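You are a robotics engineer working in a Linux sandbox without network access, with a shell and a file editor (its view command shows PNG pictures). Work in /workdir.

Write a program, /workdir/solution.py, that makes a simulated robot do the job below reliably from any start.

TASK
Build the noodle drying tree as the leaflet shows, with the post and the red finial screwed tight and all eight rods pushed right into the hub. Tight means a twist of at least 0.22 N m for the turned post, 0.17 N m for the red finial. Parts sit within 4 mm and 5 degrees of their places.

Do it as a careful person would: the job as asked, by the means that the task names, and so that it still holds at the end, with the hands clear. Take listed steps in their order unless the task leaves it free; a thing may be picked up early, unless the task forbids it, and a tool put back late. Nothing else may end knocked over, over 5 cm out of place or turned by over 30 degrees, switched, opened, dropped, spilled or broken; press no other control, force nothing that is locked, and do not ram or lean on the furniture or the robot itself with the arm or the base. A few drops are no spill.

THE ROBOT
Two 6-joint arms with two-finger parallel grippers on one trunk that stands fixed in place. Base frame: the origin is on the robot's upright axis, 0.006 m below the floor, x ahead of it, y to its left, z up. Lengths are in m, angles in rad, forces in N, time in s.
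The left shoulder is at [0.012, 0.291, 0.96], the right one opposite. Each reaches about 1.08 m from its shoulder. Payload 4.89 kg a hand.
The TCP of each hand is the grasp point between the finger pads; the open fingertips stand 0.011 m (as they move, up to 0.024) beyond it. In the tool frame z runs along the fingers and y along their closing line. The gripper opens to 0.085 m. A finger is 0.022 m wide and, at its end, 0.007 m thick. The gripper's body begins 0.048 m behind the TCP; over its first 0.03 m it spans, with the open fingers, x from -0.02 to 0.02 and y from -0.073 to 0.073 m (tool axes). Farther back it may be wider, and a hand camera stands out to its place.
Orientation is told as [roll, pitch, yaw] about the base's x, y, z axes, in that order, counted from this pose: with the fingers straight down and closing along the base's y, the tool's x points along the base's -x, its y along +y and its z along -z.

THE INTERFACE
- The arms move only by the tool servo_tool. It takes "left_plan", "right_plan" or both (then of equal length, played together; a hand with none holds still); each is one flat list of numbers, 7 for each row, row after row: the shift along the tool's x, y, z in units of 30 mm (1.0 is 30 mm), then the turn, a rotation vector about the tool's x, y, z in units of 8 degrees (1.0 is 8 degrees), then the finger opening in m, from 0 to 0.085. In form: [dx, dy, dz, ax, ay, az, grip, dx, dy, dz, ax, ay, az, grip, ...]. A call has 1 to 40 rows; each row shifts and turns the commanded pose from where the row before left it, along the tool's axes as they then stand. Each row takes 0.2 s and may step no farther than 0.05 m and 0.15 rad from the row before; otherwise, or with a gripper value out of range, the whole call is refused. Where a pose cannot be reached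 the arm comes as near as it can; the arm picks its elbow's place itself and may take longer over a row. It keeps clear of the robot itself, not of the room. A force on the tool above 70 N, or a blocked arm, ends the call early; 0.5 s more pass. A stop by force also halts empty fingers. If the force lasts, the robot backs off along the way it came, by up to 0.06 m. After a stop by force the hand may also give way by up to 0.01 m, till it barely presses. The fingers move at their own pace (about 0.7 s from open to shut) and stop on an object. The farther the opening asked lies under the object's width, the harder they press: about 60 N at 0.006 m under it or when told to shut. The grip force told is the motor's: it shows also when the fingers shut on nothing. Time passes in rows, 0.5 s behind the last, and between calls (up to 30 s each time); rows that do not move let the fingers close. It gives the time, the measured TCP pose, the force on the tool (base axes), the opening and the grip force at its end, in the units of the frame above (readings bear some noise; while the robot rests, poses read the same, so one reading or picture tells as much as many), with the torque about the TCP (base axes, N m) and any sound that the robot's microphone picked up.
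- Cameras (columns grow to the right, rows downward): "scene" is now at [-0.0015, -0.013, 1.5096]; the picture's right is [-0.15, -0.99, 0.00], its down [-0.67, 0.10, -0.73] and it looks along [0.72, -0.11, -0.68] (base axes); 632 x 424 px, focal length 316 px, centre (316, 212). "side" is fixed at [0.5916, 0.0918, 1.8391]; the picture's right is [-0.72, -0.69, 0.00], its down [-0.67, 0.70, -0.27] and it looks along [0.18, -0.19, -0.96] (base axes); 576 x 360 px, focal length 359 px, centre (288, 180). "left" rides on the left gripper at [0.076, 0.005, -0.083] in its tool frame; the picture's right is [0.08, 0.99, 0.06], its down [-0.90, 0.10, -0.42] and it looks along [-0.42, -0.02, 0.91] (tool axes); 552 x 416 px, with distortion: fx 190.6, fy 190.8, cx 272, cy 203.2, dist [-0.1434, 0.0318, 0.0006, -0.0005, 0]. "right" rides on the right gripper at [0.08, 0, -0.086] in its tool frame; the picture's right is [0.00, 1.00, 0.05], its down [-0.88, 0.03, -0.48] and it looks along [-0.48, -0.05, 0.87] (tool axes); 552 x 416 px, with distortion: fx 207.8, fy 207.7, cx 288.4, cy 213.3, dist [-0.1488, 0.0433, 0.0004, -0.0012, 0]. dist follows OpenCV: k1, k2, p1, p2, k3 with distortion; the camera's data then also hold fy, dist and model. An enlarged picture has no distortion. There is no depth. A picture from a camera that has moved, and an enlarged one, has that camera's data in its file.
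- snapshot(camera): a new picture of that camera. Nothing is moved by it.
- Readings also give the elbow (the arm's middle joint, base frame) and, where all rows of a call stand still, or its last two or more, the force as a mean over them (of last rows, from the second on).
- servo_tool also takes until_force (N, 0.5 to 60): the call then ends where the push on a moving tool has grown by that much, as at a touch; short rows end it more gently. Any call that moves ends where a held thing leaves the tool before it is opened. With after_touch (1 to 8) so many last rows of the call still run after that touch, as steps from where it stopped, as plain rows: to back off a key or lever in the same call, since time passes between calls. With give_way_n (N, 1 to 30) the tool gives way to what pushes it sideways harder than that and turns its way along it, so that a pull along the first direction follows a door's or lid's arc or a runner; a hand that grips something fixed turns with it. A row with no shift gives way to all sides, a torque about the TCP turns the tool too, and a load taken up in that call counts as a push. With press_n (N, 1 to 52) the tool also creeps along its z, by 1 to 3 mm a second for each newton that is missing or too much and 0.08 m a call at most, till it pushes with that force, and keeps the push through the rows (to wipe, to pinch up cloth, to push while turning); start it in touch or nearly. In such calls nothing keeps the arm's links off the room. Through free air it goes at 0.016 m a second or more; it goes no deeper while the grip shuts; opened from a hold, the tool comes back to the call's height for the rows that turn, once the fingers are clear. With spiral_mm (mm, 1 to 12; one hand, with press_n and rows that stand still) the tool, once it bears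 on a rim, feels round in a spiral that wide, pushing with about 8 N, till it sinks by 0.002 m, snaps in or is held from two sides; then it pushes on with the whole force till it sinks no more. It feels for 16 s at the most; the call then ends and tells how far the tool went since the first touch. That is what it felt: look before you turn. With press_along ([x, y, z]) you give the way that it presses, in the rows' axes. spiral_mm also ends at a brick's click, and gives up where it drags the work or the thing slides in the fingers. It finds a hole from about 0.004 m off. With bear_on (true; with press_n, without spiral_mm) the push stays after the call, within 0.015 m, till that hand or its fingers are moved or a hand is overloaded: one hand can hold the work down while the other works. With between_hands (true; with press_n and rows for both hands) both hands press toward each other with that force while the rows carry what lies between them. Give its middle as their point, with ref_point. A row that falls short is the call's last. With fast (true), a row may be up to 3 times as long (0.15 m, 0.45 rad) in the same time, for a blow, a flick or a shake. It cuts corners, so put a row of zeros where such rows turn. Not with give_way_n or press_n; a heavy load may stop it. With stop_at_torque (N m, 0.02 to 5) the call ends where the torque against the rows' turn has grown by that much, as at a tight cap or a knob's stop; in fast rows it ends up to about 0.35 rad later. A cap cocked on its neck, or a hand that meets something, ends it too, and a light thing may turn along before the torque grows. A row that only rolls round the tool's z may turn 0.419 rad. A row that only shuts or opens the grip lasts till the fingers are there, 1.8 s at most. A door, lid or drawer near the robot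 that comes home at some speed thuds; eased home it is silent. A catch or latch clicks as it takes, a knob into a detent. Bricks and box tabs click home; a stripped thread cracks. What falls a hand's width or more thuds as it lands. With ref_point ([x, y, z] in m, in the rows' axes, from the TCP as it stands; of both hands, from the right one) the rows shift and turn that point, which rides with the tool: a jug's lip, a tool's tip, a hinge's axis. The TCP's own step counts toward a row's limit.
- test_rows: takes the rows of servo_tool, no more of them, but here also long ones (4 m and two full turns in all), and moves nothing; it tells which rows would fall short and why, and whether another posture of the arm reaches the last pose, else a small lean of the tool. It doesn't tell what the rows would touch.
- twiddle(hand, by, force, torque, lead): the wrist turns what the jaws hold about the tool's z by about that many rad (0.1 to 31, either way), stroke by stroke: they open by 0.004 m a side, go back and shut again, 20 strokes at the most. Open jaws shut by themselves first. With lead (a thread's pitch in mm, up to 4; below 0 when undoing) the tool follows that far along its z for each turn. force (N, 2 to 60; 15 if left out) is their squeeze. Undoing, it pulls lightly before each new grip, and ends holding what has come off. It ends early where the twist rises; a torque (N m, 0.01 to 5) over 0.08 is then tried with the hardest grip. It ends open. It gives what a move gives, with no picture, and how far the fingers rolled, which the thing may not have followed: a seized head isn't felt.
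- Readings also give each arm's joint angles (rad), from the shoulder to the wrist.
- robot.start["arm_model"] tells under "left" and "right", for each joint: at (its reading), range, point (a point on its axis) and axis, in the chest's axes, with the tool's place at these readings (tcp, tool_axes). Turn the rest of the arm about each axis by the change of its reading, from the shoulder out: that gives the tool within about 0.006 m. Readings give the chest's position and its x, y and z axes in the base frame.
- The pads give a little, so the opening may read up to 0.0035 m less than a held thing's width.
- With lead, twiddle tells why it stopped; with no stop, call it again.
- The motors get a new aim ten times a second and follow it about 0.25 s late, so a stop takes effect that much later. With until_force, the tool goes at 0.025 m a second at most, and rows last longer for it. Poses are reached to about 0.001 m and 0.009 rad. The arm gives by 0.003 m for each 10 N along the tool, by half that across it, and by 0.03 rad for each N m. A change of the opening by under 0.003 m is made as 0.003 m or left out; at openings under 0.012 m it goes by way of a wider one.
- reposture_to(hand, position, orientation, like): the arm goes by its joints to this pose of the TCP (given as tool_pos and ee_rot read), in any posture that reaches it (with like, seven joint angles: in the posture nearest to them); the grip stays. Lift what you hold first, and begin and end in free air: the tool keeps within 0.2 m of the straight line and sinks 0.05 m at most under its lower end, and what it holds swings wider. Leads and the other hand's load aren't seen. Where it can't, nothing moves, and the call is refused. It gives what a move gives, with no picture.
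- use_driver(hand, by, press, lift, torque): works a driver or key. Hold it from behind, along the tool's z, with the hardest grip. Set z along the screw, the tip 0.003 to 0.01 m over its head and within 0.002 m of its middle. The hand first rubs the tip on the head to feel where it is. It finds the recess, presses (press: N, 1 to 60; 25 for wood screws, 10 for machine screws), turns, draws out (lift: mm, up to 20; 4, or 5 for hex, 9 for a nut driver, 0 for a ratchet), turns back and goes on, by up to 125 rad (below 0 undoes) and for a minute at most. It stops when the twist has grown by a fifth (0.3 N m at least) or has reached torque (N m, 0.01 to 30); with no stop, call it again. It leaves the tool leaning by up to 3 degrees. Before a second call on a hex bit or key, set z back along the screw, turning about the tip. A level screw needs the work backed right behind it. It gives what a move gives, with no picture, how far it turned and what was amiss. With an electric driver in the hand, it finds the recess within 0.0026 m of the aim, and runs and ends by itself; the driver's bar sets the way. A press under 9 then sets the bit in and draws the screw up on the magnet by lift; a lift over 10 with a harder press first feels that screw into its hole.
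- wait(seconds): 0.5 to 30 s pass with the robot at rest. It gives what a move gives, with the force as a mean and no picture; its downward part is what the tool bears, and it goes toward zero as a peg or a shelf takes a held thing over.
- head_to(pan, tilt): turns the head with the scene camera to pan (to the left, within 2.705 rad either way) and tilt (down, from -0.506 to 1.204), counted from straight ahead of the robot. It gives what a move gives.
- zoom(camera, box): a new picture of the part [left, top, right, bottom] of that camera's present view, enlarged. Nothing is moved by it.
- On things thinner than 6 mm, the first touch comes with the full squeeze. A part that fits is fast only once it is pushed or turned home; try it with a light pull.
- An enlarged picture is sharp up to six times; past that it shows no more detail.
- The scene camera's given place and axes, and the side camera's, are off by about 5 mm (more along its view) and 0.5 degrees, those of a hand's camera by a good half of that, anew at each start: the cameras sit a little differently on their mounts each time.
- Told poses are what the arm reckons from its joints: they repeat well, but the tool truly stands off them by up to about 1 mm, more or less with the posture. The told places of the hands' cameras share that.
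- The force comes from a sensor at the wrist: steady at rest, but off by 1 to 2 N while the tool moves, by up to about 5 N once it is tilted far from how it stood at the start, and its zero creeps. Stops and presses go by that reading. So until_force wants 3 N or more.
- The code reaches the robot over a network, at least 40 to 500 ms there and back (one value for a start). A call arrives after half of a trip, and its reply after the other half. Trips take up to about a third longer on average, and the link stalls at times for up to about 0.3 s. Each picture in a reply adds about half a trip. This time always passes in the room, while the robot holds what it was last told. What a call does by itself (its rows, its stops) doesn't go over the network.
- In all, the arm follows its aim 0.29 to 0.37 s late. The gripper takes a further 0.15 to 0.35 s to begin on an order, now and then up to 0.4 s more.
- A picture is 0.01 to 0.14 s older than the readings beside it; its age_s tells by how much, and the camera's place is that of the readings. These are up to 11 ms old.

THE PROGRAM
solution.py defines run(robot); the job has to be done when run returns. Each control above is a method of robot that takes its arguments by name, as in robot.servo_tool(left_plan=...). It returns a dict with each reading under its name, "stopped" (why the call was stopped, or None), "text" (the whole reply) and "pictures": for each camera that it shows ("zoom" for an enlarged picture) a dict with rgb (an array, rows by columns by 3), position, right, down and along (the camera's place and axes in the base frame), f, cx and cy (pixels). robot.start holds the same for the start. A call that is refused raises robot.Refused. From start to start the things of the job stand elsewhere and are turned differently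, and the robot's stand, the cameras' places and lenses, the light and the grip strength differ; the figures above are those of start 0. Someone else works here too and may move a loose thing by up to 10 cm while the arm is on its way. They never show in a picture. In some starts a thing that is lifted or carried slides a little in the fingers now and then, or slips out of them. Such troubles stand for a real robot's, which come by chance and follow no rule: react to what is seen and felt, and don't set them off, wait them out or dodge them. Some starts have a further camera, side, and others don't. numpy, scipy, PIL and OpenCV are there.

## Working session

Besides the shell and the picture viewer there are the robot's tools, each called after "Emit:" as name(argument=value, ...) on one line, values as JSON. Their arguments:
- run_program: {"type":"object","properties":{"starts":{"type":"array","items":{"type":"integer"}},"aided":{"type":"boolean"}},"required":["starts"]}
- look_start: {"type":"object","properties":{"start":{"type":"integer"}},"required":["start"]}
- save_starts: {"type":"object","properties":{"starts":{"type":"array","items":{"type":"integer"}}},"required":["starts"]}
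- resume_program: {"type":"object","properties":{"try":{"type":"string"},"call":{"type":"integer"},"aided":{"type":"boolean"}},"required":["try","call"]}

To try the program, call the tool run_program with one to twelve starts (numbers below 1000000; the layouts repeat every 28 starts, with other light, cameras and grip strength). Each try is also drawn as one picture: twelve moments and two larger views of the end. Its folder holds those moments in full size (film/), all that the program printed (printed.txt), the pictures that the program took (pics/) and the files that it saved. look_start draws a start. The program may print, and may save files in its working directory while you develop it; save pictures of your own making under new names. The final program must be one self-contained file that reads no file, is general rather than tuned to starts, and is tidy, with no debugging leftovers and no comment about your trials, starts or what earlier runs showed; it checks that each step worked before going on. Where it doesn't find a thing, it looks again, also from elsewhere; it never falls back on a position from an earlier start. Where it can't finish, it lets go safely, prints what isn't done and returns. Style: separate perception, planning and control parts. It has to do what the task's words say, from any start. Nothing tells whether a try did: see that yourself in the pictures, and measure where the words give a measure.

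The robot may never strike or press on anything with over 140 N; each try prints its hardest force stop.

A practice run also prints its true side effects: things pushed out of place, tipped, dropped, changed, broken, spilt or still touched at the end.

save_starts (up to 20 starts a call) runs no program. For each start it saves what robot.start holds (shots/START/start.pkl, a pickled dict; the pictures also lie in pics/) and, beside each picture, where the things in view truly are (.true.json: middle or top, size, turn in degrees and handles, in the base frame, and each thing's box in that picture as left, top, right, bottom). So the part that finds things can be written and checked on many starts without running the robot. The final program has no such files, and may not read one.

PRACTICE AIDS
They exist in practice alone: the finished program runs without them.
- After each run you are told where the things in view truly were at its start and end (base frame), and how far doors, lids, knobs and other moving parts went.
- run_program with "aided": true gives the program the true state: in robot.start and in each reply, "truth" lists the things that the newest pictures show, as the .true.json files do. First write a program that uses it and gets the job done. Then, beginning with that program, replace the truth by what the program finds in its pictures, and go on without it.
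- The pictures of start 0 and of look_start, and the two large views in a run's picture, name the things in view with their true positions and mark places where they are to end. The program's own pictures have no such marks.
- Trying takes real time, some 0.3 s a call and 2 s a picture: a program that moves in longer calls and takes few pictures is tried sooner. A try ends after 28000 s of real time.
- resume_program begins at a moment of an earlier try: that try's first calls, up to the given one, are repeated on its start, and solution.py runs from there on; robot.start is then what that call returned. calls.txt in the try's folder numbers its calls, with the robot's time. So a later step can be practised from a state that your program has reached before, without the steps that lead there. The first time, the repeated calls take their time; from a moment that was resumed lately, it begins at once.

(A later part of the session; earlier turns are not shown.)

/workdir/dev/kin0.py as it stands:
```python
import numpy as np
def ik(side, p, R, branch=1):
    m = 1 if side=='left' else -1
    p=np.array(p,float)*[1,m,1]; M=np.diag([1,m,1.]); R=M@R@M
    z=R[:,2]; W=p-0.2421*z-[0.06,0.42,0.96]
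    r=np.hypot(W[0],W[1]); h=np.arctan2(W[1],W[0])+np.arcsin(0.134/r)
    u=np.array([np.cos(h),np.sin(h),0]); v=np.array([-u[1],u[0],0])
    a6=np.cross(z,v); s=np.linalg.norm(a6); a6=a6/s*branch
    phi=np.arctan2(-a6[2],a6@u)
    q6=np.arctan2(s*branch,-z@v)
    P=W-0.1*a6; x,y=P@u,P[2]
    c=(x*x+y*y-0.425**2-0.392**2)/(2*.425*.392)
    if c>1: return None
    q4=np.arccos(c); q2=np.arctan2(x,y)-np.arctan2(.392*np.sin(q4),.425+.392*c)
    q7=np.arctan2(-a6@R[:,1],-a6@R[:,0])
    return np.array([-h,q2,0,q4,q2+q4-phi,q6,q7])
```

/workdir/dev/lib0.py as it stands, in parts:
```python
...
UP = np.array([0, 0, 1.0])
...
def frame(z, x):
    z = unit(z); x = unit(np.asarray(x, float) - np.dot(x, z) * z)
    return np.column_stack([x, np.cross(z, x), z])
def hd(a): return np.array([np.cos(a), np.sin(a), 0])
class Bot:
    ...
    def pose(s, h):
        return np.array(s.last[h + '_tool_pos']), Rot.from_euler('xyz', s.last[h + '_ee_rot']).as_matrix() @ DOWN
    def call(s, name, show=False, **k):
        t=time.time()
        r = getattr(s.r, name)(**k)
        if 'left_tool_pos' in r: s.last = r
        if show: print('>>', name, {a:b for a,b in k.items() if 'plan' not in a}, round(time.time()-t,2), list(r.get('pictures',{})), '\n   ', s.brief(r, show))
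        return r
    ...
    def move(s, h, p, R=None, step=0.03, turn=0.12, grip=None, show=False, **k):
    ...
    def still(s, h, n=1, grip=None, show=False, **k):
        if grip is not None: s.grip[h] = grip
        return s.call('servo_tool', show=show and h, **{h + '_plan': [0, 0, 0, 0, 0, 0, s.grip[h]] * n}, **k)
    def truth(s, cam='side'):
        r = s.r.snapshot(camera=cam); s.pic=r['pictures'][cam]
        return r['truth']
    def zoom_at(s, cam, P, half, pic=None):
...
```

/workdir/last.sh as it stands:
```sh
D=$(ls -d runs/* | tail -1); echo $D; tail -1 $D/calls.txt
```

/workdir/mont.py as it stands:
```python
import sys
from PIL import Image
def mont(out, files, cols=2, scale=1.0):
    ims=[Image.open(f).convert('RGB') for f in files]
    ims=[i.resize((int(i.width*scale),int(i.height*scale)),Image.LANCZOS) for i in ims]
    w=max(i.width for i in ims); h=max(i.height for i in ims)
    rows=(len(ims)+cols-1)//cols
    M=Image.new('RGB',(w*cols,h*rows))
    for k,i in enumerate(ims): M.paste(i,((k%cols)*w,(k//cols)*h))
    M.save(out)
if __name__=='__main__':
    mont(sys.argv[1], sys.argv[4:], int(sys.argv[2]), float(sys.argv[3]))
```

Emit:
resume_program(try="runs/008_start16", call=143, aided=true)

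```text
start 16: the program ran to its end; ended at 537 s after 30 calls; force stops 0; side effects: tree knob is still touched; tree rod2 was dropped, not set down; picture: runs/010_start16/film.png
truly, at the start (base frame, m): marble foot middle [0.774, 0.184, 0.762], turned -60.0 degrees; eight-sided hub middle [0.925, -0.012, 0.769], turned -100.0 degrees; drying rod middle [0.664, 0.636, 0.771], turned 89.0 degrees; drying rod middle [0.663, 0.591, 0.771], turned 89.0 degrees; drying rod middle [0.663, 0.545, 0.771], turned 89.0 degrees; drying rod middle [0.655, 0.5, 0.771], turned 89.0 degrees; drying rod middle [0.803, -0.135, 0.771], turned 88.0 degrees; drying rod middle [0.806, -0.161, 0.771], turned 89.0 degrees; drying rod middle [0.805, -0.207, 0.771], turned 89.0 degrees; drying rod middle [0.805, -0.253, 0.771], turned 89.0 degrees; turned post middle [0.711, 0.337, 0.765], turned 78.0 degrees; red finial middle [0.786, -0.03, 0.762], turned -101.0 degrees; post block middle [0.763, 0.394, 0.759], turned -22.0 degrees; rod rest middle [0.806, -0.183, 0.759], turned -91.0 degrees; rod rest middle [0.663, 0.569, 0.759], turned -91.0 degrees; long life milk carton middle [0.937, 0.489, 0.831], turned 156.0 degrees
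truly, at the end (base frame, m): marble foot middle [0.682, 0.074, 0.764], turned -71.0 degrees; eight-sided hub middle [0.686, 0.078, 0.964], turned -118.0 degrees; drying rod middle [0.664, 0.636, 0.771], turned 89.0 degrees; drying rod middle [0.663, 0.59, 0.771], turned 89.0 degrees; drying rod middle [0.763, 0.209, 0.77], turned -33.0 degrees; drying rod middle [0.655, 0.5, 0.771], turned 89.0 degrees; drying rod middle [0.803, -0.135, 0.771], turned 88.0 degrees; drying rod middle [0.806, -0.161, 0.771], turned 89.0 degrees; drying rod middle [0.805, -0.207, 0.771], turned 89.0 degrees; drying rod middle [0.805, -0.253, 0.771], turned 89.0 degrees; turned post middle [0.684, 0.076, 0.883], turned -152.0 degrees; red finial middle [0.686, 0.079, 1.002], turned -110.0 degrees; post block middle [0.773, 0.403, 0.759], turned -28.0 degrees; long life milk carton middle [0.937, 0.489, 0.831], turned 156.0 degrees; leaflet middle [1.121, 0.164, 0.883], turned -63.0 degrees; rod rest middle [0.806, -0.183, 0.759], turned -91.0 degrees
0 L [-31.2  -0.7  -0.6] R [-3.7  0.   0. ] FL [22.6  0.3  1. ] FR [-12.  -3.  -1.] 0.09 []
0 L [-31.5  -0.6  -0.9] R [-4.1  0.2 -0.1] FL [26.2  0.5  0.3] FR [-13.  -4.  -2.] 0.08 []
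1 L [-33.7  -1.   -0.2] R [-6.1 -0.3  0.1] FL [26.3 -0.4  2.2] FR [-21.  -6.  -2.] 0.09 []
2 L [-33.8  -1.1  -0.5] R [-6.2 -0.2  0.1] FL [30.   0.2  1.4] FR [-22.  -6.  -2.] 0.11 []
3 L [-35.   -0.8  -0.9] R [-7.2  0.   0.2] FL [33.7 -1.5  2.2] FR [-26.  -6.  -3.] 0.23 []
[([0.683, 0.078, 0.962], -121.0, 0), ([0.738, 0.17, 0.954], -31.0, 91)]
4 L [-35.4  -1.   -1.1] R [-7.5  0.1  0.2] FL [38.1 -0.5  2. ] FR [-28.  -6.  -3.] 0.3 []
5 L [-36.   -1.1  -1.7] R [-8.2  0.3  0. ] FL [41.2 -1.7  1.6] FR [-30.  -6.  -3.] 0.34 []
6 L [-37.   -1.7  -1.5] R [-8.7  0.5  0. ] FL [42.9 -0.8  1.9] FR [-32.  -6.  -3.] 0.29 []
7 L [-37.9  -1.3  -1.4] R [-9.8  0.8 -0.1] FL [47.5 -1.7  0.6] FR [-35.  -6.  -4.] 0.26 []
[([0.682, 0.075, 0.962], -120.0, 0), ([0.737, 0.168, 0.955], -30.0, 92)]
8 L [-38.7  -0.9  -1.6] R [-10.2   1.   -0.1] FL [49.7 -1.8  1.1] FR [-38.  -5.  -4.] 0.26 []
9 L [-39.7  -1.1  -1.7] R [-11.1   1.3   0.1] FL [52.3 -2.1  0.7] FR [-41.  -5.  -4.] 0.2 []
[([0.681, 0.073, 0.962], -120.0, 0), ([0.736, 0.167, 0.955], -30.0, 92)]
0 L [-39.2  -1.1  -1.3] R [-10.5   1.5   0. ] FL [38.5 -0.6  0.5] FR [-36.  -4.  -4.] 0.15 []
1 L [-38.   -0.5  -1.1] R [-9.3  1.6 -0.7] FL [25.2 -0.4  0.9] FR [-29.  -2.  -5.] 0.11 []
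2 L [-36.6  -0.1  -0.4] R [-7.5  1.7 -1. ] FL [14.8 -0.5  0.7] FR [-22.  -1.  -6.] 0.06 []
3 L [-34.9   0.1  -0.3] R [-6.   1.9 -1.6] FL [5.1 0.8 2. ] FR [-15.  -0.  -5.] 0.04 []
4 L [-30.6  -0.    0. ] R [-4.7  2.  -2.1] FL [-1.5 -0.2  0.9] FR [-11.   0.  -6.] 0.04 []
5 L [-24.5   0.4  -0.2] R [-4.6  2.1 -2. ] FL [-1.2  0.3  1.1] FR [-10.   0.  -6.] 0.01 []
6 L [-18.3   0.   -0.2] R [-4.6  2.2 -2. ] FL [-1.7  0.5  1.7] FR [-10.   1.  -6.] 0.0 []
7 L [-12.5   0.3  -0.2] R [-4.6  2.2 -2. ] FL [-1.7  0.8  1.9] FR [-11.   0.  -6.] 0.01 []
8 L [-6.2 -0.1 -0.7] R [-4.6  2.2 -2. ] FL [-0.5  0.4  1. ] FR [-11.   1.  -5.] 0.0 []
9 L [-0.3 -0.1 -0.3] R [-4.6  2.3 -2. ] FL [-1.2 -0.   0.6] FR [-11.   0.  -6.] 0.01 []
10 L [ 5.7  0.3 -0.3] R [-4.5  2.2 -2. ] FL [-1.1  0.2  1.4] FR [-11.   1.  -6.] 0.0 []
11 L [11.5  0.1 -0.3] R [-4.4  2.3 -2. ] FL [-1.2 -0.5  1.5] FR [-11.   1.  -6.] -0.03 []
[([0.686, 0.078, 0.964], -119.0, 1), ([0.763, 0.209, 0.954], -31.0, 90)]
[([0.686, 0.078, 0.964], -118.0, 1)]
```

```bash
cd /workdir; D=$(ls -d runs/* | tail -1); sh last.sh; head -c -1900 $D/printed.txt
```

```text
runs/010_start16
173 536.5 s snapshot
0 L [-31.2  -0.7  -0.6] R [-3.7  0.   0. ] FL [22.6  0.3  1. ] FR [-12.  -3.  -1.] 0.09 []
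0 L [-31.5  -0.6  -0.9] R [-4.1  0.2 -0.1] FL [26.2  0.5  0.3] FR [-13.  -4.  -2.] 0.08 []
1 L [-33.7  -1.   -0.2] R [-6.1 -0.3  0.1] FL [26.3 -0.4  2.2] FR [-21.  -6.  -2.] 0.09 []
2 L [-33.8  -1.1  -0.5] R [-6.2 -0.2  0.1] FL [30.   0.2  1.4] FR [-22.  -6.  -2.] 0.11 []
3 L [-35.   -0.8  -0.9] R [-7.2  0.   0.2] FL [33.7 -1.5  2.2] FR [-26.  -6.  -3.] 0.23 []
[([0.683, 0.078, 0.962], -121.0, 0), ([0.738, 0.17, 0.954]
```

```bash
cd /workdir; cat > dev/e7.py <<'EOF'
def run(robot):
    b = Bot(robot); b.call('wait',seconds=.5); b.grip={'left':0.0,'right':0.0}
    p0,R=b.pose('left'); n=R[:,0]; q0=b.pose('right')[0]
    def rep(r,k):
        extra=[l for l in r['text'].split('\n') if not l.startswith(('left','right','chest','head','clock'))]
        print(k,'L',((b.pose('left')[0]-p0)@R*1000).round(1),'FL',(np.array(r['left_ft_force'])@R).round(1),(np.array(r['left_moment'])@R).round(2),extra)
    def t():
        T=b.truth('left'); print([(t['centre'],t['yaw'],t['tilt']) for t in T if .9<t['centre'][2]<.97 or 'foot' in t['name']])
    b.still('right',grip=0.07); b.move('right',q0+[0,0,0.06]); t()
    m=hd(np.radians(-121)); c=np.array([0.687,0.084,0.954])
    Rr=frame(-UP*1.0+m*0.0,m)
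    b.move('right',c+m*0.10+[0,0,0.12],Rr); b.move('right',c+m*0.10+[0,0,-0.07],Rr); b.zoom_at('right',c+m*0.04,0.03)
    b.move('right',c+m*0.10+[0,0,0.12],Rr)
    r=b.call('servo_tool',left_plan=[-1/30,0,0,0,0,0,0]*40,until_force=4); rep(r,0);t()
    r=b.call('servo_tool',left_plan=[0,0,0,0,0,0,0]*5,press_n=5,press_along=[-1,0,0]); rep(r,0);t()
    r=b.call('wait',seconds=1);rep(r,0)
    r=b.still('left',grip=0.03);rep(r,0);t()
    b.move('left',b.pose('left')[0]+[0,0,0.05])
    b.call('wait',seconds=30);t();b.call('wait',seconds=30);t()
    b.zoom_at('scene',c+n*0.08,0.09)
    b.move('left',b.pose('left')[0]-[0,0,0.05]);b.still('left',grip=0)
    for k in range(3):
        r=b.call('servo_tool',left_plan=[1/30,0,0,0,0,0,0]*2); rep(r,k)
    for k in range(4):
        r=b.call('servo_tool',left_plan=[0,1/30,0,0,0,0,0]*3); rep(r,k)
    t()
EOF
cat dev/lib0.py dev/kin0.py dev/e7.py > solution.py; python3 -c "import solution"
```

```text
(no output)
```

Emit:
resume_program(try="runs/008_start16", call=143, aided=true)

```text
start 16: the program crashed; ended at 512 s after 8 calls; force stops 0; side effects: tree rod2 is still touched; picture: runs/011_start16/film.png
truly, at the start (base frame, m): marble foot middle [0.774, 0.184, 0.762], turned -60.0 degrees; eight-sided hub middle [0.925, -0.012, 0.769], turned -100.0 degrees; drying rod middle [0.664, 0.636, 0.771], turned 89.0 degrees; drying rod middle [0.663, 0.591, 0.771], turned 89.0 degrees; drying rod middle [0.663, 0.545, 0.771], turned 89.0 degrees; drying rod middle [0.655, 0.5, 0.771], turned 89.0 degrees; drying rod middle [0.803, -0.135, 0.771], turned 88.0 degrees; drying rod middle [0.806, -0.161, 0.771], turned 89.0 degrees; drying rod middle [0.805, -0.207, 0.771], turned 89.0 degrees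; drying rod middle [0.805, -0.253, 0.771], turned 89.0 degrees; turned post middle [0.711, 0.337, 0.765], turned 78.0 degrees; red finial middle [0.786, -0.03, 0.762], turned -101.0 degrees; post block middle [0.763, 0.394, 0.759], turned -22.0 degrees; rod rest middle [0.806, -0.183, 0.759], turned -91.0 degrees; rod rest middle [0.663, 0.569, 0.759], turned -91.0 degrees; long life milk carton middle [0.937, 0.489, 0.831], turned 156.0 degrees
truly, at the end (base frame, m): marble foot middle [0.688, 0.084, 0.762], turned -77.0 degrees; eight-sided hub middle [0.687, 0.084, 0.962], turned -121.0 degrees; drying rod middle [0.664, 0.636, 0.771], turned 89.0 degrees; drying rod middle [0.663, 0.59, 0.771], turned 89.0 degrees; drying rod middle [0.757, 0.2, 0.954], turned -31.0 degrees; drying rod middle [0.655, 0.5, 0.771], turned 89.0 degrees; drying rod middle [0.803, -0.135, 0.771], turned 88.0 degrees; drying rod middle [0.806, -0.161, 0.771], turned 89.0 degrees; drying rod middle [0.805, -0.207, 0.771], turned 89.0 degrees; drying rod middle [0.805, -0.253, 0.771], turned 89.0 degrees; turned post middle [0.688, 0.084, 0.881], turned -157.0 degrees; red finial middle [0.688, 0.084, 1.0], turned -113.0 degrees; post block middle [0.773, 0.403, 0.759], turned -28.0 degrees; rod rest middle [0.806, -0.183, 0.759], turned -91.0 degrees; long life milk carton middle [0.937, 0.489, 0.831], turned 156.0 degrees; leaflet middle [1.121, 0.164, 0.883], turned -63.0 degrees
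[([0.688, 0.084, 0.762], -77.0, 0), ([0.687, 0.084, 0.962], -121.0, 0), ([0.757, 0.2, 0.954], -31.0, 90)]
Traceback (most recent call last):
  File "solution.py", line 98, in run
    b.move('right',c+m*0.10+[0,0,0.12],Rr); b.move('right',c+m*0.10+[0,0,-0.07],Rr); b.zoom_at('right',c+m*0.04,0.03)
                                                                                     ~~~~~~~~~^^^^^^^^^^^^^^^^^^^^^^^
  File "solution.py", line 65, in zoom_at
    return s.r.zoom(camera=cam, box=[int(max(0,u-hw)), int(max(0,v-hh)), int(min(W,u+hw)), int(min(H,v+hh))])
           ~~~~~~~~^^^^^^^^^^^^^^^^^^^^^^^^^^^^^^^^^^^^^^^^^^^^^^^^^^^^^^^^^^^^^^^^^^^^^^^^^^^^^^^^^^^^^^^^^^
Refused: 507 is not a number from 0 to 416
```

```bash
cd /workdir; D=$(ls -d runs/* | tail -1); sh last.sh; head -c -1900 $D/printed.txt;  python3 mont.py tmp/a.png 2 1 $(ls $D/pics/*zoom.png | tail -2)
```

```text
runs/011_start16
150 511.4 s snapshot
```

View /workdir/tmp/a.png

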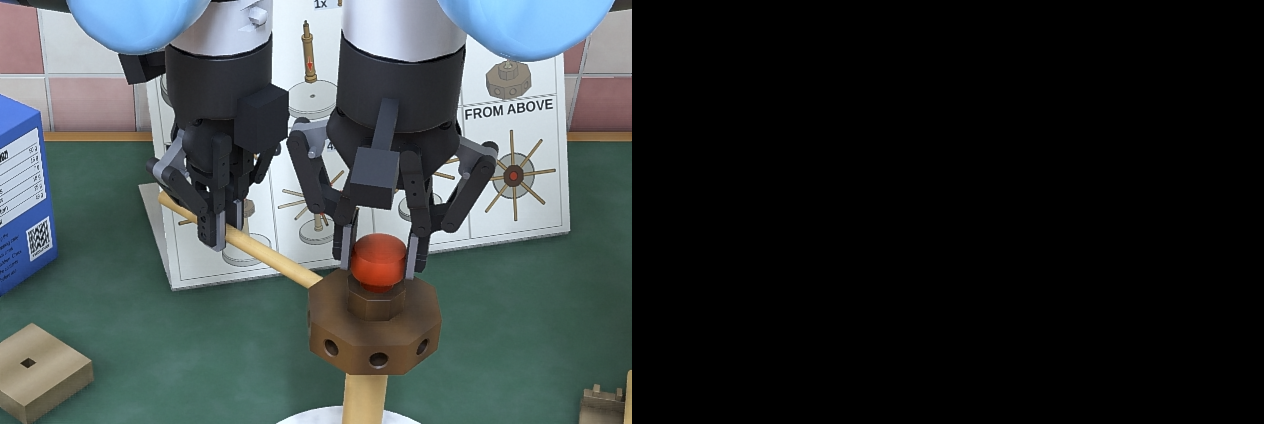

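```bash
cd /workdir; sed -i "/b.move('right',c+m/d" dev/e7.py; cat dev/lib0.py dev/kin0.py dev/e7.py > solution.py; python3 -c "import solution"
```

```text
(no output)
```

Emit:
resume_program(try="runs/008_start16", call=143, aided=true)

```text
start 16: the program ran to its end; ended at 593 s after 28 calls; force stops 0; side effects: tree rod2 is still touched; picture: runs/012_start16/film.png
truly, at the start (base frame, m): marble foot middle [0.774, 0.184, 0.762], turned -60.0 degrees; eight-sided hub middle [0.925, -0.012, 0.769], turned -100.0 degrees; drying rod middle [0.664, 0.636, 0.771], turned 89.0 degrees; drying rod middle [0.663, 0.591, 0.771], turned 89.0 degrees; drying rod middle [0.663, 0.545, 0.771], turned 89.0 degrees; drying rod middle [0.655, 0.5, 0.771], turned 89.0 degrees; drying rod middle [0.803, -0.135, 0.771], turned 88.0 degrees; drying rod middle [0.806, -0.161, 0.771], turned 89.0 degrees; drying rod middle [0.805, -0.207, 0.771], turned 89.0 degrees; drying rod middle [0.805, -0.253, 0.771], turned 89.0 degrees; turned post middle [0.711, 0.337, 0.765], turned 78.0 degrees; red finial middle [0.786, -0.03, 0.762], turned -101.0 degrees; post block middle [0.763, 0.394, 0.759], turned -22.0 degrees; rod rest middle [0.806, -0.183, 0.759], turned -91.0 degrees; rod rest middle [0.663, 0.569, 0.759], turned -91.0 degrees; long life milk carton middle [0.937, 0.489, 0.831], turned 156.0 degrees
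truly, at the end (base frame, m): marble foot middle [0.688, 0.084, 0.762], turned -77.0 degrees; eight-sided hub middle [0.688, 0.084, 0.962], turned -126.0 degrees; drying rod middle [0.664, 0.636, 0.771], turned 89.0 degrees; drying rod middle [0.663, 0.59, 0.771], turned 89.0 degrees; drying rod middle [0.753, 0.177, 0.95], turned -34.0 degrees; drying rod middle [0.655, 0.5, 0.771], turned 89.0 degrees; drying rod middle [0.803, -0.135, 0.771], turned 88.0 degrees; drying rod middle [0.806, -0.161, 0.771], turned 89.0 degrees; drying rod middle [0.805, -0.207, 0.771], turned 89.0 degrees; drying rod middle [0.805, -0.253, 0.771], turned 89.0 degrees; turned post middle [0.688, 0.084, 0.881], turned -157.0 degrees; red finial middle [0.688, 0.084, 1.001], turned -113.0 degrees; post block middle [0.773, 0.403, 0.759], turned -28.0 degrees; long life milk carton middle [0.937, 0.489, 0.831], turned 156.0 degrees; leaflet middle [1.121, 0.164, 0.883], turned -63.0 degrees; rod rest middle [0.806, -0.183, 0.759], turned -91.0 degrees
[([0.688, 0.084, 0.762], -77.0, 0), ([0.687, 0.084, 0.962], -121.0, 0), ([0.757, 0.2, 0.954], -31.0, 90)]
0 L [-27.1   0.2   0.6] FL [-0.3  0.5  2.1] [0.07 0.39 0.01] ["stopped in row 31 (left hand): the force on the tool changed by as much as was asked; the commanded pose now lies on the row's line, as far along as the tool got"]
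[([0.688, 0.084, 0.762], -77.0, 0), ([0.687, 0.084, 0.962], -121.0, 0), ([0.743, 0.176, 0.953], -31.0, 90)]
0 L [-27.2   0.    0.3] FL [5.1 0.9 2.9] [0.12 0.47 0.01] []
[([0.688, 0.084, 0.762], -77.0, 0), ([0.687, 0.084, 0.962], -121.0, 0), ([0.743, 0.176, 0.953], -31.0, 90)]
0 L [-27.2   0.    0.2] FL [5.2 0.6 2.7] [0.08 0.46 0.02] []
0 L [-27.    0.    0.3] FL [-1.7  0.9  1.1] [0.12 0.23 0.01] []
[([0.688, 0.084, 0.762], -77.0, 0), ([0.687, 0.084, 0.962], -121.0, 0), ([0.743, 0.177, 0.95], -31.0, 88)]
[([0.688, 0.084, 0.762], -77.0, 0), ([0.687, 0.084, 0.962], -121.0, 0), ([0.743, 0.177, 0.95], -31.0, 88)]
[([0.688, 0.084, 0.762], -77.0, 0), ([0.687, 0.084, 0.962], -121.0, 0), ([0.743, 0.177, 0.95], -31.0, 88)]
0 L [-28.5   0.2   0.7] FL [-0.4 -0.1  0. ] [-0.03  0.05 -0.01] []
1 L [-25.9   0.2   0.5] FL [-1.2  0.3  0. ] [ 0.    0.2  -0.02] []
2 L [-24.4   0.3   0.7] FL [-0.7  1.   0.6] [ 0.11  0.1  -0.01] []
0 L [-24.6   2.5   0.6] FL [-0.7 -0.8  0.8] [0.01 0.05 0.12] []
1 L [-24.4   4.8   0.4] FL [-1.8 -5.2  0.2] [-0.08  0.12  0.56] []
2 L [-24.8   6.9   0.4] FL [-1.9 -7.1  0.7] [0.06 0.17 0.91] []
3 L [-24.8   9.    0.4] FL [-1.8 -9.4  0.6] [0.08 0.18 1.2 ] []
[([0.688, 0.084, 0.762], -77.0, 0), ([0.688, 0.084, 0.962], -126.0, 0), ([0.753, 0.177, 0.95], -34.0, 88)]
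```

```bash
cd /workdir; D=$(ls -d runs/* | tail -1); sh last.sh; head -c -1900 $D/printed.txt;  python3 mont.py tmp/a.png 1 1 $(ls $D/pics/*zoom.png | tail -1)
```

```text
runs/012_start16
171 592.5 s snapshot
```

View /workdir/tmp/a.png

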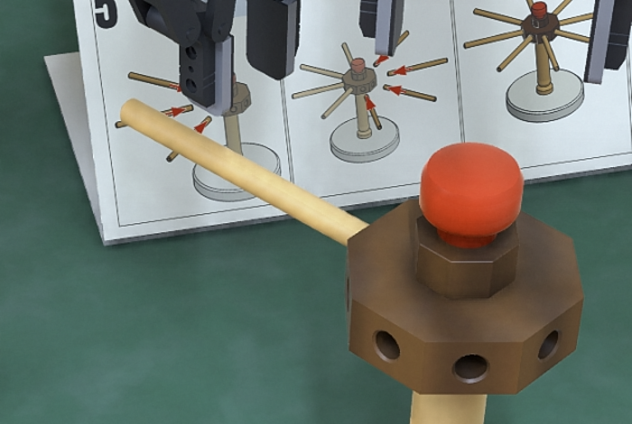

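```bash
cd /workdir; df -h . | tail -1
mkdir -p src; cat > src/00_head.py <<'EOF'
"""Builds the noodle drying tree: post into foot, hub on post, finial on top, eight rods in the hub.

The file has five parts: geometry, perception (pictures to poses), planning (poses to motions),
control (motions to robot calls) and the job, which ties them together step by step.
Poses are 4 x 4 matrices in the base frame; lengths are in m and angles in rad.
"""
import itertools
from collections import namedtuple

import cv2
import numpy as np
from scipy import ndimage
from scipy.optimize import least_squares
from scipy.spatial.transform import Rotation

HANDS = ("left", "right")
OTHER = {"left": "right", "right": "left"}


class Trouble(Exception):
    """A step did not work; the message says why."""


# ======================================================================================
# Geometry
# ======================================================================================

X, Y, UP = np.eye(3)


def unit(v):
    v = np.asarray(v, float)
    return v / np.maximum(np.linalg.norm(v, axis=-1, keepdims=True), 1e-12)


def norm(v):
    return np.linalg.norm(v, axis=-1)


def heading(angle):
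    """The level direction at this angle from the base's x axis."""
    return np.stack([np.cos(angle), np.sin(angle), np.zeros_like(angle, float)], -1)


def bearing(v):
    return np.arctan2(v[..., 1], v[..., 0])


def wrap(angle, period=2 * np.pi):
    return (angle + period / 2) % period - period / 2


def frame(origin, z, x):
    """Poses with the given z axes, and x axes as near to the given ones as can be."""
    origin, z, x = np.broadcast_arrays(np.asarray(origin, float), unit(z), np.asarray(x, float))
    y = unit(np.cross(z, x))
    pose = np.zeros(origin.shape[:-1] + (4, 4))
    pose[..., :3, :] = np.stack([np.cross(y, z), y, z, origin], -1)
    pose[..., 3, 3] = 1
    return pose


def motion(shift=(0, 0, 0), turn=(0, 0, 0), about=(0, 0, 0)):
    """Rigid motions: a turn (rotation vector) about a point, then a shift."""
    shift, turn, about = np.broadcast_arrays(*(np.asarray(a, float) for a in (shift, turn, about)))
    shape = shift.shape[:-1]
    pose = np.zeros(shape + (4, 4))
    pose[..., :3, :3] = Rotation.from_rotvec(turn.reshape(-1, 3).copy()).as_matrix().reshape(shape + (3, 3))
    pose[..., :3, 3] = shift + about - np.einsum("...ij,...j->...i", pose[..., :3, :3], about)
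    pose[..., 3, 3] = 1
    return pose


def inverse(pose):
    return np.linalg.inv(pose)


def apply(pose, points):
    """Points, given in the axes of one pose, in the outer frame."""
    return np.asarray(points) @ pose[:3, :3].T + pose[:3, 3]


def place(pose):
    return pose[..., :3, 3]


def axis(pose, index=2):
    return pose[..., :3, index]


def turn_of(pose):
    return Rotation.from_matrix(pose[..., :3, :3]).as_rotvec()


def turn_between(a, b):
    """The smallest turn that takes direction a to direction b."""
    normal = np.cross(a, b)
    return unit(normal) * np.arctan2(norm(normal), np.sum(a * b, -1))[..., None]


def line(start, end, step, turn_step=0.1):
    """Poses along the straight way from one pose to another, without the first."""
    shift, turn = place(end) - place(start), turn_of(end @ inverse(start))
    count = max(1, int(np.ceil(max(norm(shift) / step, norm(turn) / turn_step))))
    share = np.arange(1, count + 1)[:, None] / count
    return motion(share * shift, share * turn, place(start)) @ start


def combinations(*ranges):
    """Every combination of the values, as one flat array for each range."""
    return [grid.ravel() for grid in np.meshgrid(*ranges, indexing="ij")]


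EOF
cat > src/10_view.py <<'EOF'
# ======================================================================================
# Perception
# ======================================================================================

class View:
    """One picture, with its camera's model and the tools' poses when it was taken."""

    def __init__(self, picture, camera, tools, corrections):
        self.camera, self.tools, self.corrections = camera, tools, corrections
        self.rgb = np.ascontiguousarray(picture["rgb"], np.uint8)
        self.size = np.array(self.rgb.shape[1::-1])
        self.told = frame(picture["position"], picture["along"], picture["right"])
        self.f = float(picture["f"])
        self.focal = np.array([self.f, picture.get("fy", self.f)])
        self.centre = np.array([picture["cx"], picture["cy"]]) - 0.5
        self.dist = np.array(picture["dist"], float) if "dist" in picture else None

    @property
    def pose(self):
        return self.told @ self.corrections.get(self.camera, np.eye(4))

    def flatten(self, points):
        """Image-plane coordinates (at focal length 1) and depths of points."""
        local = apply(inverse(self.pose), points)
        return local[..., :2] / np.maximum(local[..., 2:], 0.005), local[..., 2]

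    def to_pixels(self, flat):
        if self.dist is not None:
            k1, k2, p1, p2, k3 = self.dist
            x, y = flat[..., 0], flat[..., 1]
            r2 = np.minimum(x * x + y * y, 6.0)
            radial = 1 + r2 * (k1 + r2 * (k2 + r2 * k3))
            flat = np.stack([x * radial + 2 * p1 * x * y + p2 * (r2 + 2 * x * x),
                             y * radial + 2 * p2 * x * y + p1 * (r2 + 2 * y * y)], -1)
        return flat * self.focal + self.centre

    def project(self, points):
        flat, depth = self.flatten(points)
        return np.where(depth[..., None] > 0.01, self.to_pixels(flat), -1e4)

    def shows(self, pixels, border=0.0):
        return np.all((pixels >= border) & (pixels <= self.size - 1 - border), -1)

    def rays(self, pixels):
        flat = (np.asarray(pixels, float) - self.centre) / self.focal
        if self.dist is not None:
            for _ in range(40):
                flat = flat + 0.6 * (pixels - self.to_pixels(flat)) / self.focal
        return unit(np.concatenate([flat, np.ones_like(flat[..., :1])], -1)) @ self.pose[:3, :3].T

    def on_level(self, pixels, height):
        """Where the pixels' rays meet the level plane at this height."""
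        rays, eye = self.rays(pixels), place(self.pose)
        return eye + rays * (height - eye[2]) / np.minimum(rays[..., 2:], -1e-3)


def sample(image, pixels, outside=0):
    """Bilinear samples of an image at a two-dimensional array of pixel positions."""
    pixels = np.clip(pixels, -10, 1e4).astype(np.float32)
    return cv2.remap(image, pixels, None, cv2.INTER_LINEAR, borderValue=[outside] * 3)


EOF
cat > src/30_kin.py <<'EOF'
# ======================================================================================
# Planning
# ======================================================================================

class Arm:
    """Kinematics of one arm, in its elbow-up, wrist-out posture.

    A posture is six joint angles. The right arm is reckoned as the mirror image of the left.
    """

    REAL_JOINTS = [0, 1, 3, 4, 5, 6]

    def __init__(self, hand, model, chest):
        self.mirror = np.diag([1.0, 1.0 if hand == "left" else -1.0, 1.0, 1.0])
        point = np.array(model["point"])
        across = unit(model["axis"][1])
        self.base = point[0] + chest
        self.upper, self.fore = (norm(np.cross(point[b] - point[a], across)) for a, b in ((1, 3), (3, 4)))
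        self.offset = abs((point[5] - point[0]) @ across)
        self.wrist = abs((point[6] - point[5]) @ unit(model["axis"][5]))
        self.tool = abs((model["tcp"] - point[5]) @ unit(model["axis"][6]))
        self.low, self.high = np.array(model["range"])[self.REAL_JOINTS].T + [[0.06], [-0.06]]
        self.low[4], self.high[4] = 0.3, np.pi - 0.3

    def links(self, q):
        """Shoulder, elbow and both wrist points, then the arm plane's normal, wrist axis and tool axis."""
        out = heading(-q[..., 0])
        across = np.cross(UP, out)

        def in_plane(from_upright):
            return np.sin(from_upright)[..., None] * out + np.cos(from_upright)[..., None] * UP

        flip = np.diag(self.mirror)[:3]
        shoulder = self.base * flip - self.offset * across
        elbow = shoulder + self.upper * in_plane(q[..., 1])
        first = elbow + self.fore * in_plane(q[..., 1] + q[..., 2])
        wrist_axis = in_plane(q[..., 1] + q[..., 2] - q[..., 3] + np.pi / 2)
        tool_axis = np.sin(q[..., 4:5]) * np.cross(across, wrist_axis) - np.cos(q[..., 4:5]) * across
        second = first + self.wrist * wrist_axis
        return [v * flip for v in (shoulder, elbow, first, second, across, wrist_axis, tool_axis)]

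    def forward(self, q):
        *_, second, _, wrist_axis, z = self.links(q)
        side = np.cross(z, wrist_axis) * self.mirror[1, 1]
        return frame(second + self.tool * z, z, np.sin(q[..., 5:]) * side - np.cos(q[..., 5:]) * wrist_axis)

    def solve(self, pose):
        """Postures for tool poses; NaN where there is none."""
        pose = self.mirror @ motion(-self.base) @ pose @ self.mirror
        z = axis(pose)
        second = place(pose) - self.tool * z
        with np.errstate(invalid="ignore"):
            swing = bearing(second) + np.arcsin(self.offset / norm(second[..., :2]))
            out = heading(swing)
            across = np.cross(UP, out)
            wrist_axis = unit(np.cross(z, across))
            first = second - self.wrist * wrist_axis
            ahead, above = np.sum(first * out, -1), first[..., 2]
            bend = np.arccos((ahead ** 2 + above ** 2 - self.upper ** 2 - self.fore ** 2)
                             / (2 * self.upper * self.fore))
            lift = np.arctan2(ahead, above) - np.arctan2(self.fore * np.sin(bend),
                                                         self.upper + self.fore * np.cos(bend))
            pitch = lift + bend - np.arctan2(-wrist_axis[..., 2], np.sum(wrist_axis * out, -1))
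            yaw = np.arccos(np.clip(-np.sum(z * across, -1), -1, 1))
            roll = np.arctan2(-np.sum(wrist_axis * axis(pose, 1), -1), -np.sum(wrist_axis * axis(pose, 0), -1))
            q = np.stack([-swing, lift, bend, pitch, yaw, roll], -1)
            return np.where(np.all((q >= self.low) & (q <= self.high), -1, keepdims=True), q, np.nan)


EOF
cat > dev/e8.py <<'EOF'
DOWNF=frame([0,0,0],-UP,-X)
class R0:
    def __init__(s,robot):
        s.r=robot; s.last=robot.start; s.grip={h:0.085 for h in HANDS}
        s.arms={h:Arm(h,robot.start['arm_model'][h],np.array(robot.start['chest position'])) for h in HANDS}
        s.v={c:View(p,c,{},{}) for c,p in robot.start['pictures'].items()}
        s.mount={h:inverse(s.pose(h))@s.v[h].told for h in HANDS}
    def pose(s,h): return motion(s.last[h+'_tool_pos'],Rotation.from_euler('xyz',s.last[h+'_ee_rot']).as_rotvec())@DOWNF
    def follow(s,h,poses):
        d=inverse(np.concatenate([[s.pose(h)],poses[:-1]]))@poses
        rows=np.c_[place(d)/.03,turn_of(d)/np.radians(8),np.full(len(d),s.grip[h])]
        for i in range(0,len(rows),40): s.last=s.r.servo_tool(**{h+'_plan':rows[i:i+40].ravel().tolist()})
    def go(s,h,T):
        a=s.arms[h]; q0=a.solve(s.pose(h)); q1=a.solve(T)
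        n=2
        while 1:
            P=a.forward(q0+(q1-q0)*np.linspace(0,1,n)[:,None]); d=inverse(P[:-1])@P[1:]
            if norm(place(d)).max()<.045 and norm(turn_of(d)).max()<.14: break
            n+=1
        s.follow(h,np.concatenate([P[1:],P[-1:]]))
    def zoom(s,c,P,half):
        v=s.v[c]
        if c in HANDS: v.told=s.pose(c)@s.mount[c]
        px=v.project(P+half*np.r_[np.eye(3),-np.eye(3)]); lo,hi=px.min(0),px.max(0)
        size=v.size*min(1,max(((hi-lo)/v.size).max(),1/6)); lo=np.clip((lo+hi-size)/2,0,v.size-size)
        return s.r.zoom(camera=c,box=[int(x) for x in np.r_[lo,lo+size]])
def run(robot):
    import pickle
    b=R0(robot)
    for h in HANDS:
        T=b.pose(h); b.follow(h,line(T,motion([0,0,1.17-T[2,3]])@T,.04))
    for h,m in zip(HANDS,(1,-1)): b.go(h,frame([.48,.36*m,1.2],-UP,-X))
    r=robot.snapshot(camera='scene'); T=r['truth']
    foot=np.array([t for t in T if 'foot' in t['name']][0]['centre'])+[0,0,.015]
    side=np.cross(UP,unit(foot*[1,1,0]))
    for k in(-1,0,1): b.zoom('scene',foot+k*.36*side+[.08,0,0],.27)
    log={'truth':T+(robot.snapshot(camera='side')['truth'] if 'side' in b.v else []),'tools':[],'start':{k:v for k,v in robot.start.items() if k!='pictures'}}
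    for h,m in zip(HANDS,(1,-1)):
        a=b.arms[h]
        for k,(aim,yaw) in enumerate(((foot+m*side*.3,0.),(foot+m*side*.15+[.15,0,0],2.6),(foot,-1.6))):
            sh,tl,yw=combinations(np.arange(0,.5,.03),[0],yaw+np.array([0,.3,-.3]))
            u=unit((aim-a.base)*[1,1,0]); eye=aim-sh[:,None]*u; eye[:,2]=1.22
            cam=frame(eye,(aim+foot)/2-eye,heading(bearing(u)+np.pi/2+m*yw))@motion(turn=[-.3,0,0])
            tool=cam@inverse(b.mount[h]); q=a.solve(tool)
            ok=np.flatnonzero(q[:,2]>.4)
            b.go(h,tool[ok[0]])
            robot.snapshot(camera=h); b.zoom(h,foot,.02); log['tools'].append((h,b.pose(h),b.last[h+'_opening']))
            if k==1:
                for y in(-1,1): b.zoom(h,apply(b.pose(h),[0,y*.045,-.003]),.02)
                b.zoom(h,foot,.11)
        b.go(h,frame([.48,.36*m,1.2],-UP,-X))
    pickle.dump(log,open('log.pkl','wb'))
EOF
cat src/00_head.py src/10_view.py src/30_kin.py dev/e8.py > solution.py
cat > tmp/t.py <<'EOF'
import pickle,sys
sys.path.insert(0,'.')
from solution import *
st=pickle.load(open('shots/16/start.pkl','rb'))
rng=np.random.default_rng(0)
def fk(m,q):
    p=np.array(m['tcp']);R=np.array(m['tool_axes']).T
    for i in range(6,-1,-1):
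        if i==2: continue
        Q=Rotation.from_rotvec(unit(m['axis'][i])*(q[i]-m['at'][i])).as_matrix(); p=m['point'][i]+Q@(p-m['point'][i]);R=Q@R
    return frame(p+st['chest position'],R[:,2],R[:,0])
for h in HANDS:
    m=st['arm_model'][h]; a=Arm(h,m,np.array(st['chest position'])); print(a.upper,a.fore,a.offset,a.wrist,a.tool)
    for k in range(3):
        q=np.array(m['at'])+rng.normal(size=7)*.4;q[2]=0
        T=fk(m,q); q6=q[a.REAL_JOINTS]; print(abs(a.forward(q6)-T).max().round(5),abs(a.solve(T)-q6).max().round(5))
EOF
python3 tmp/t.py
```

```text
/dev/vda        252G  1.5G   80G   2% /
0.42499945596685446 0.3919286332051809 0.1340097296051549 0.10003362622616921 0.24208694424389252
0.00012 0.00033
6e-05 0.00024
0.0001 0.00025
0.42504389606644766 0.39200624648655724 0.1340255180620306 0.09997615920765507 0.24200186586951405
7e-05 0.00029
6e-05 0.00031
9e-05 0.0003
```

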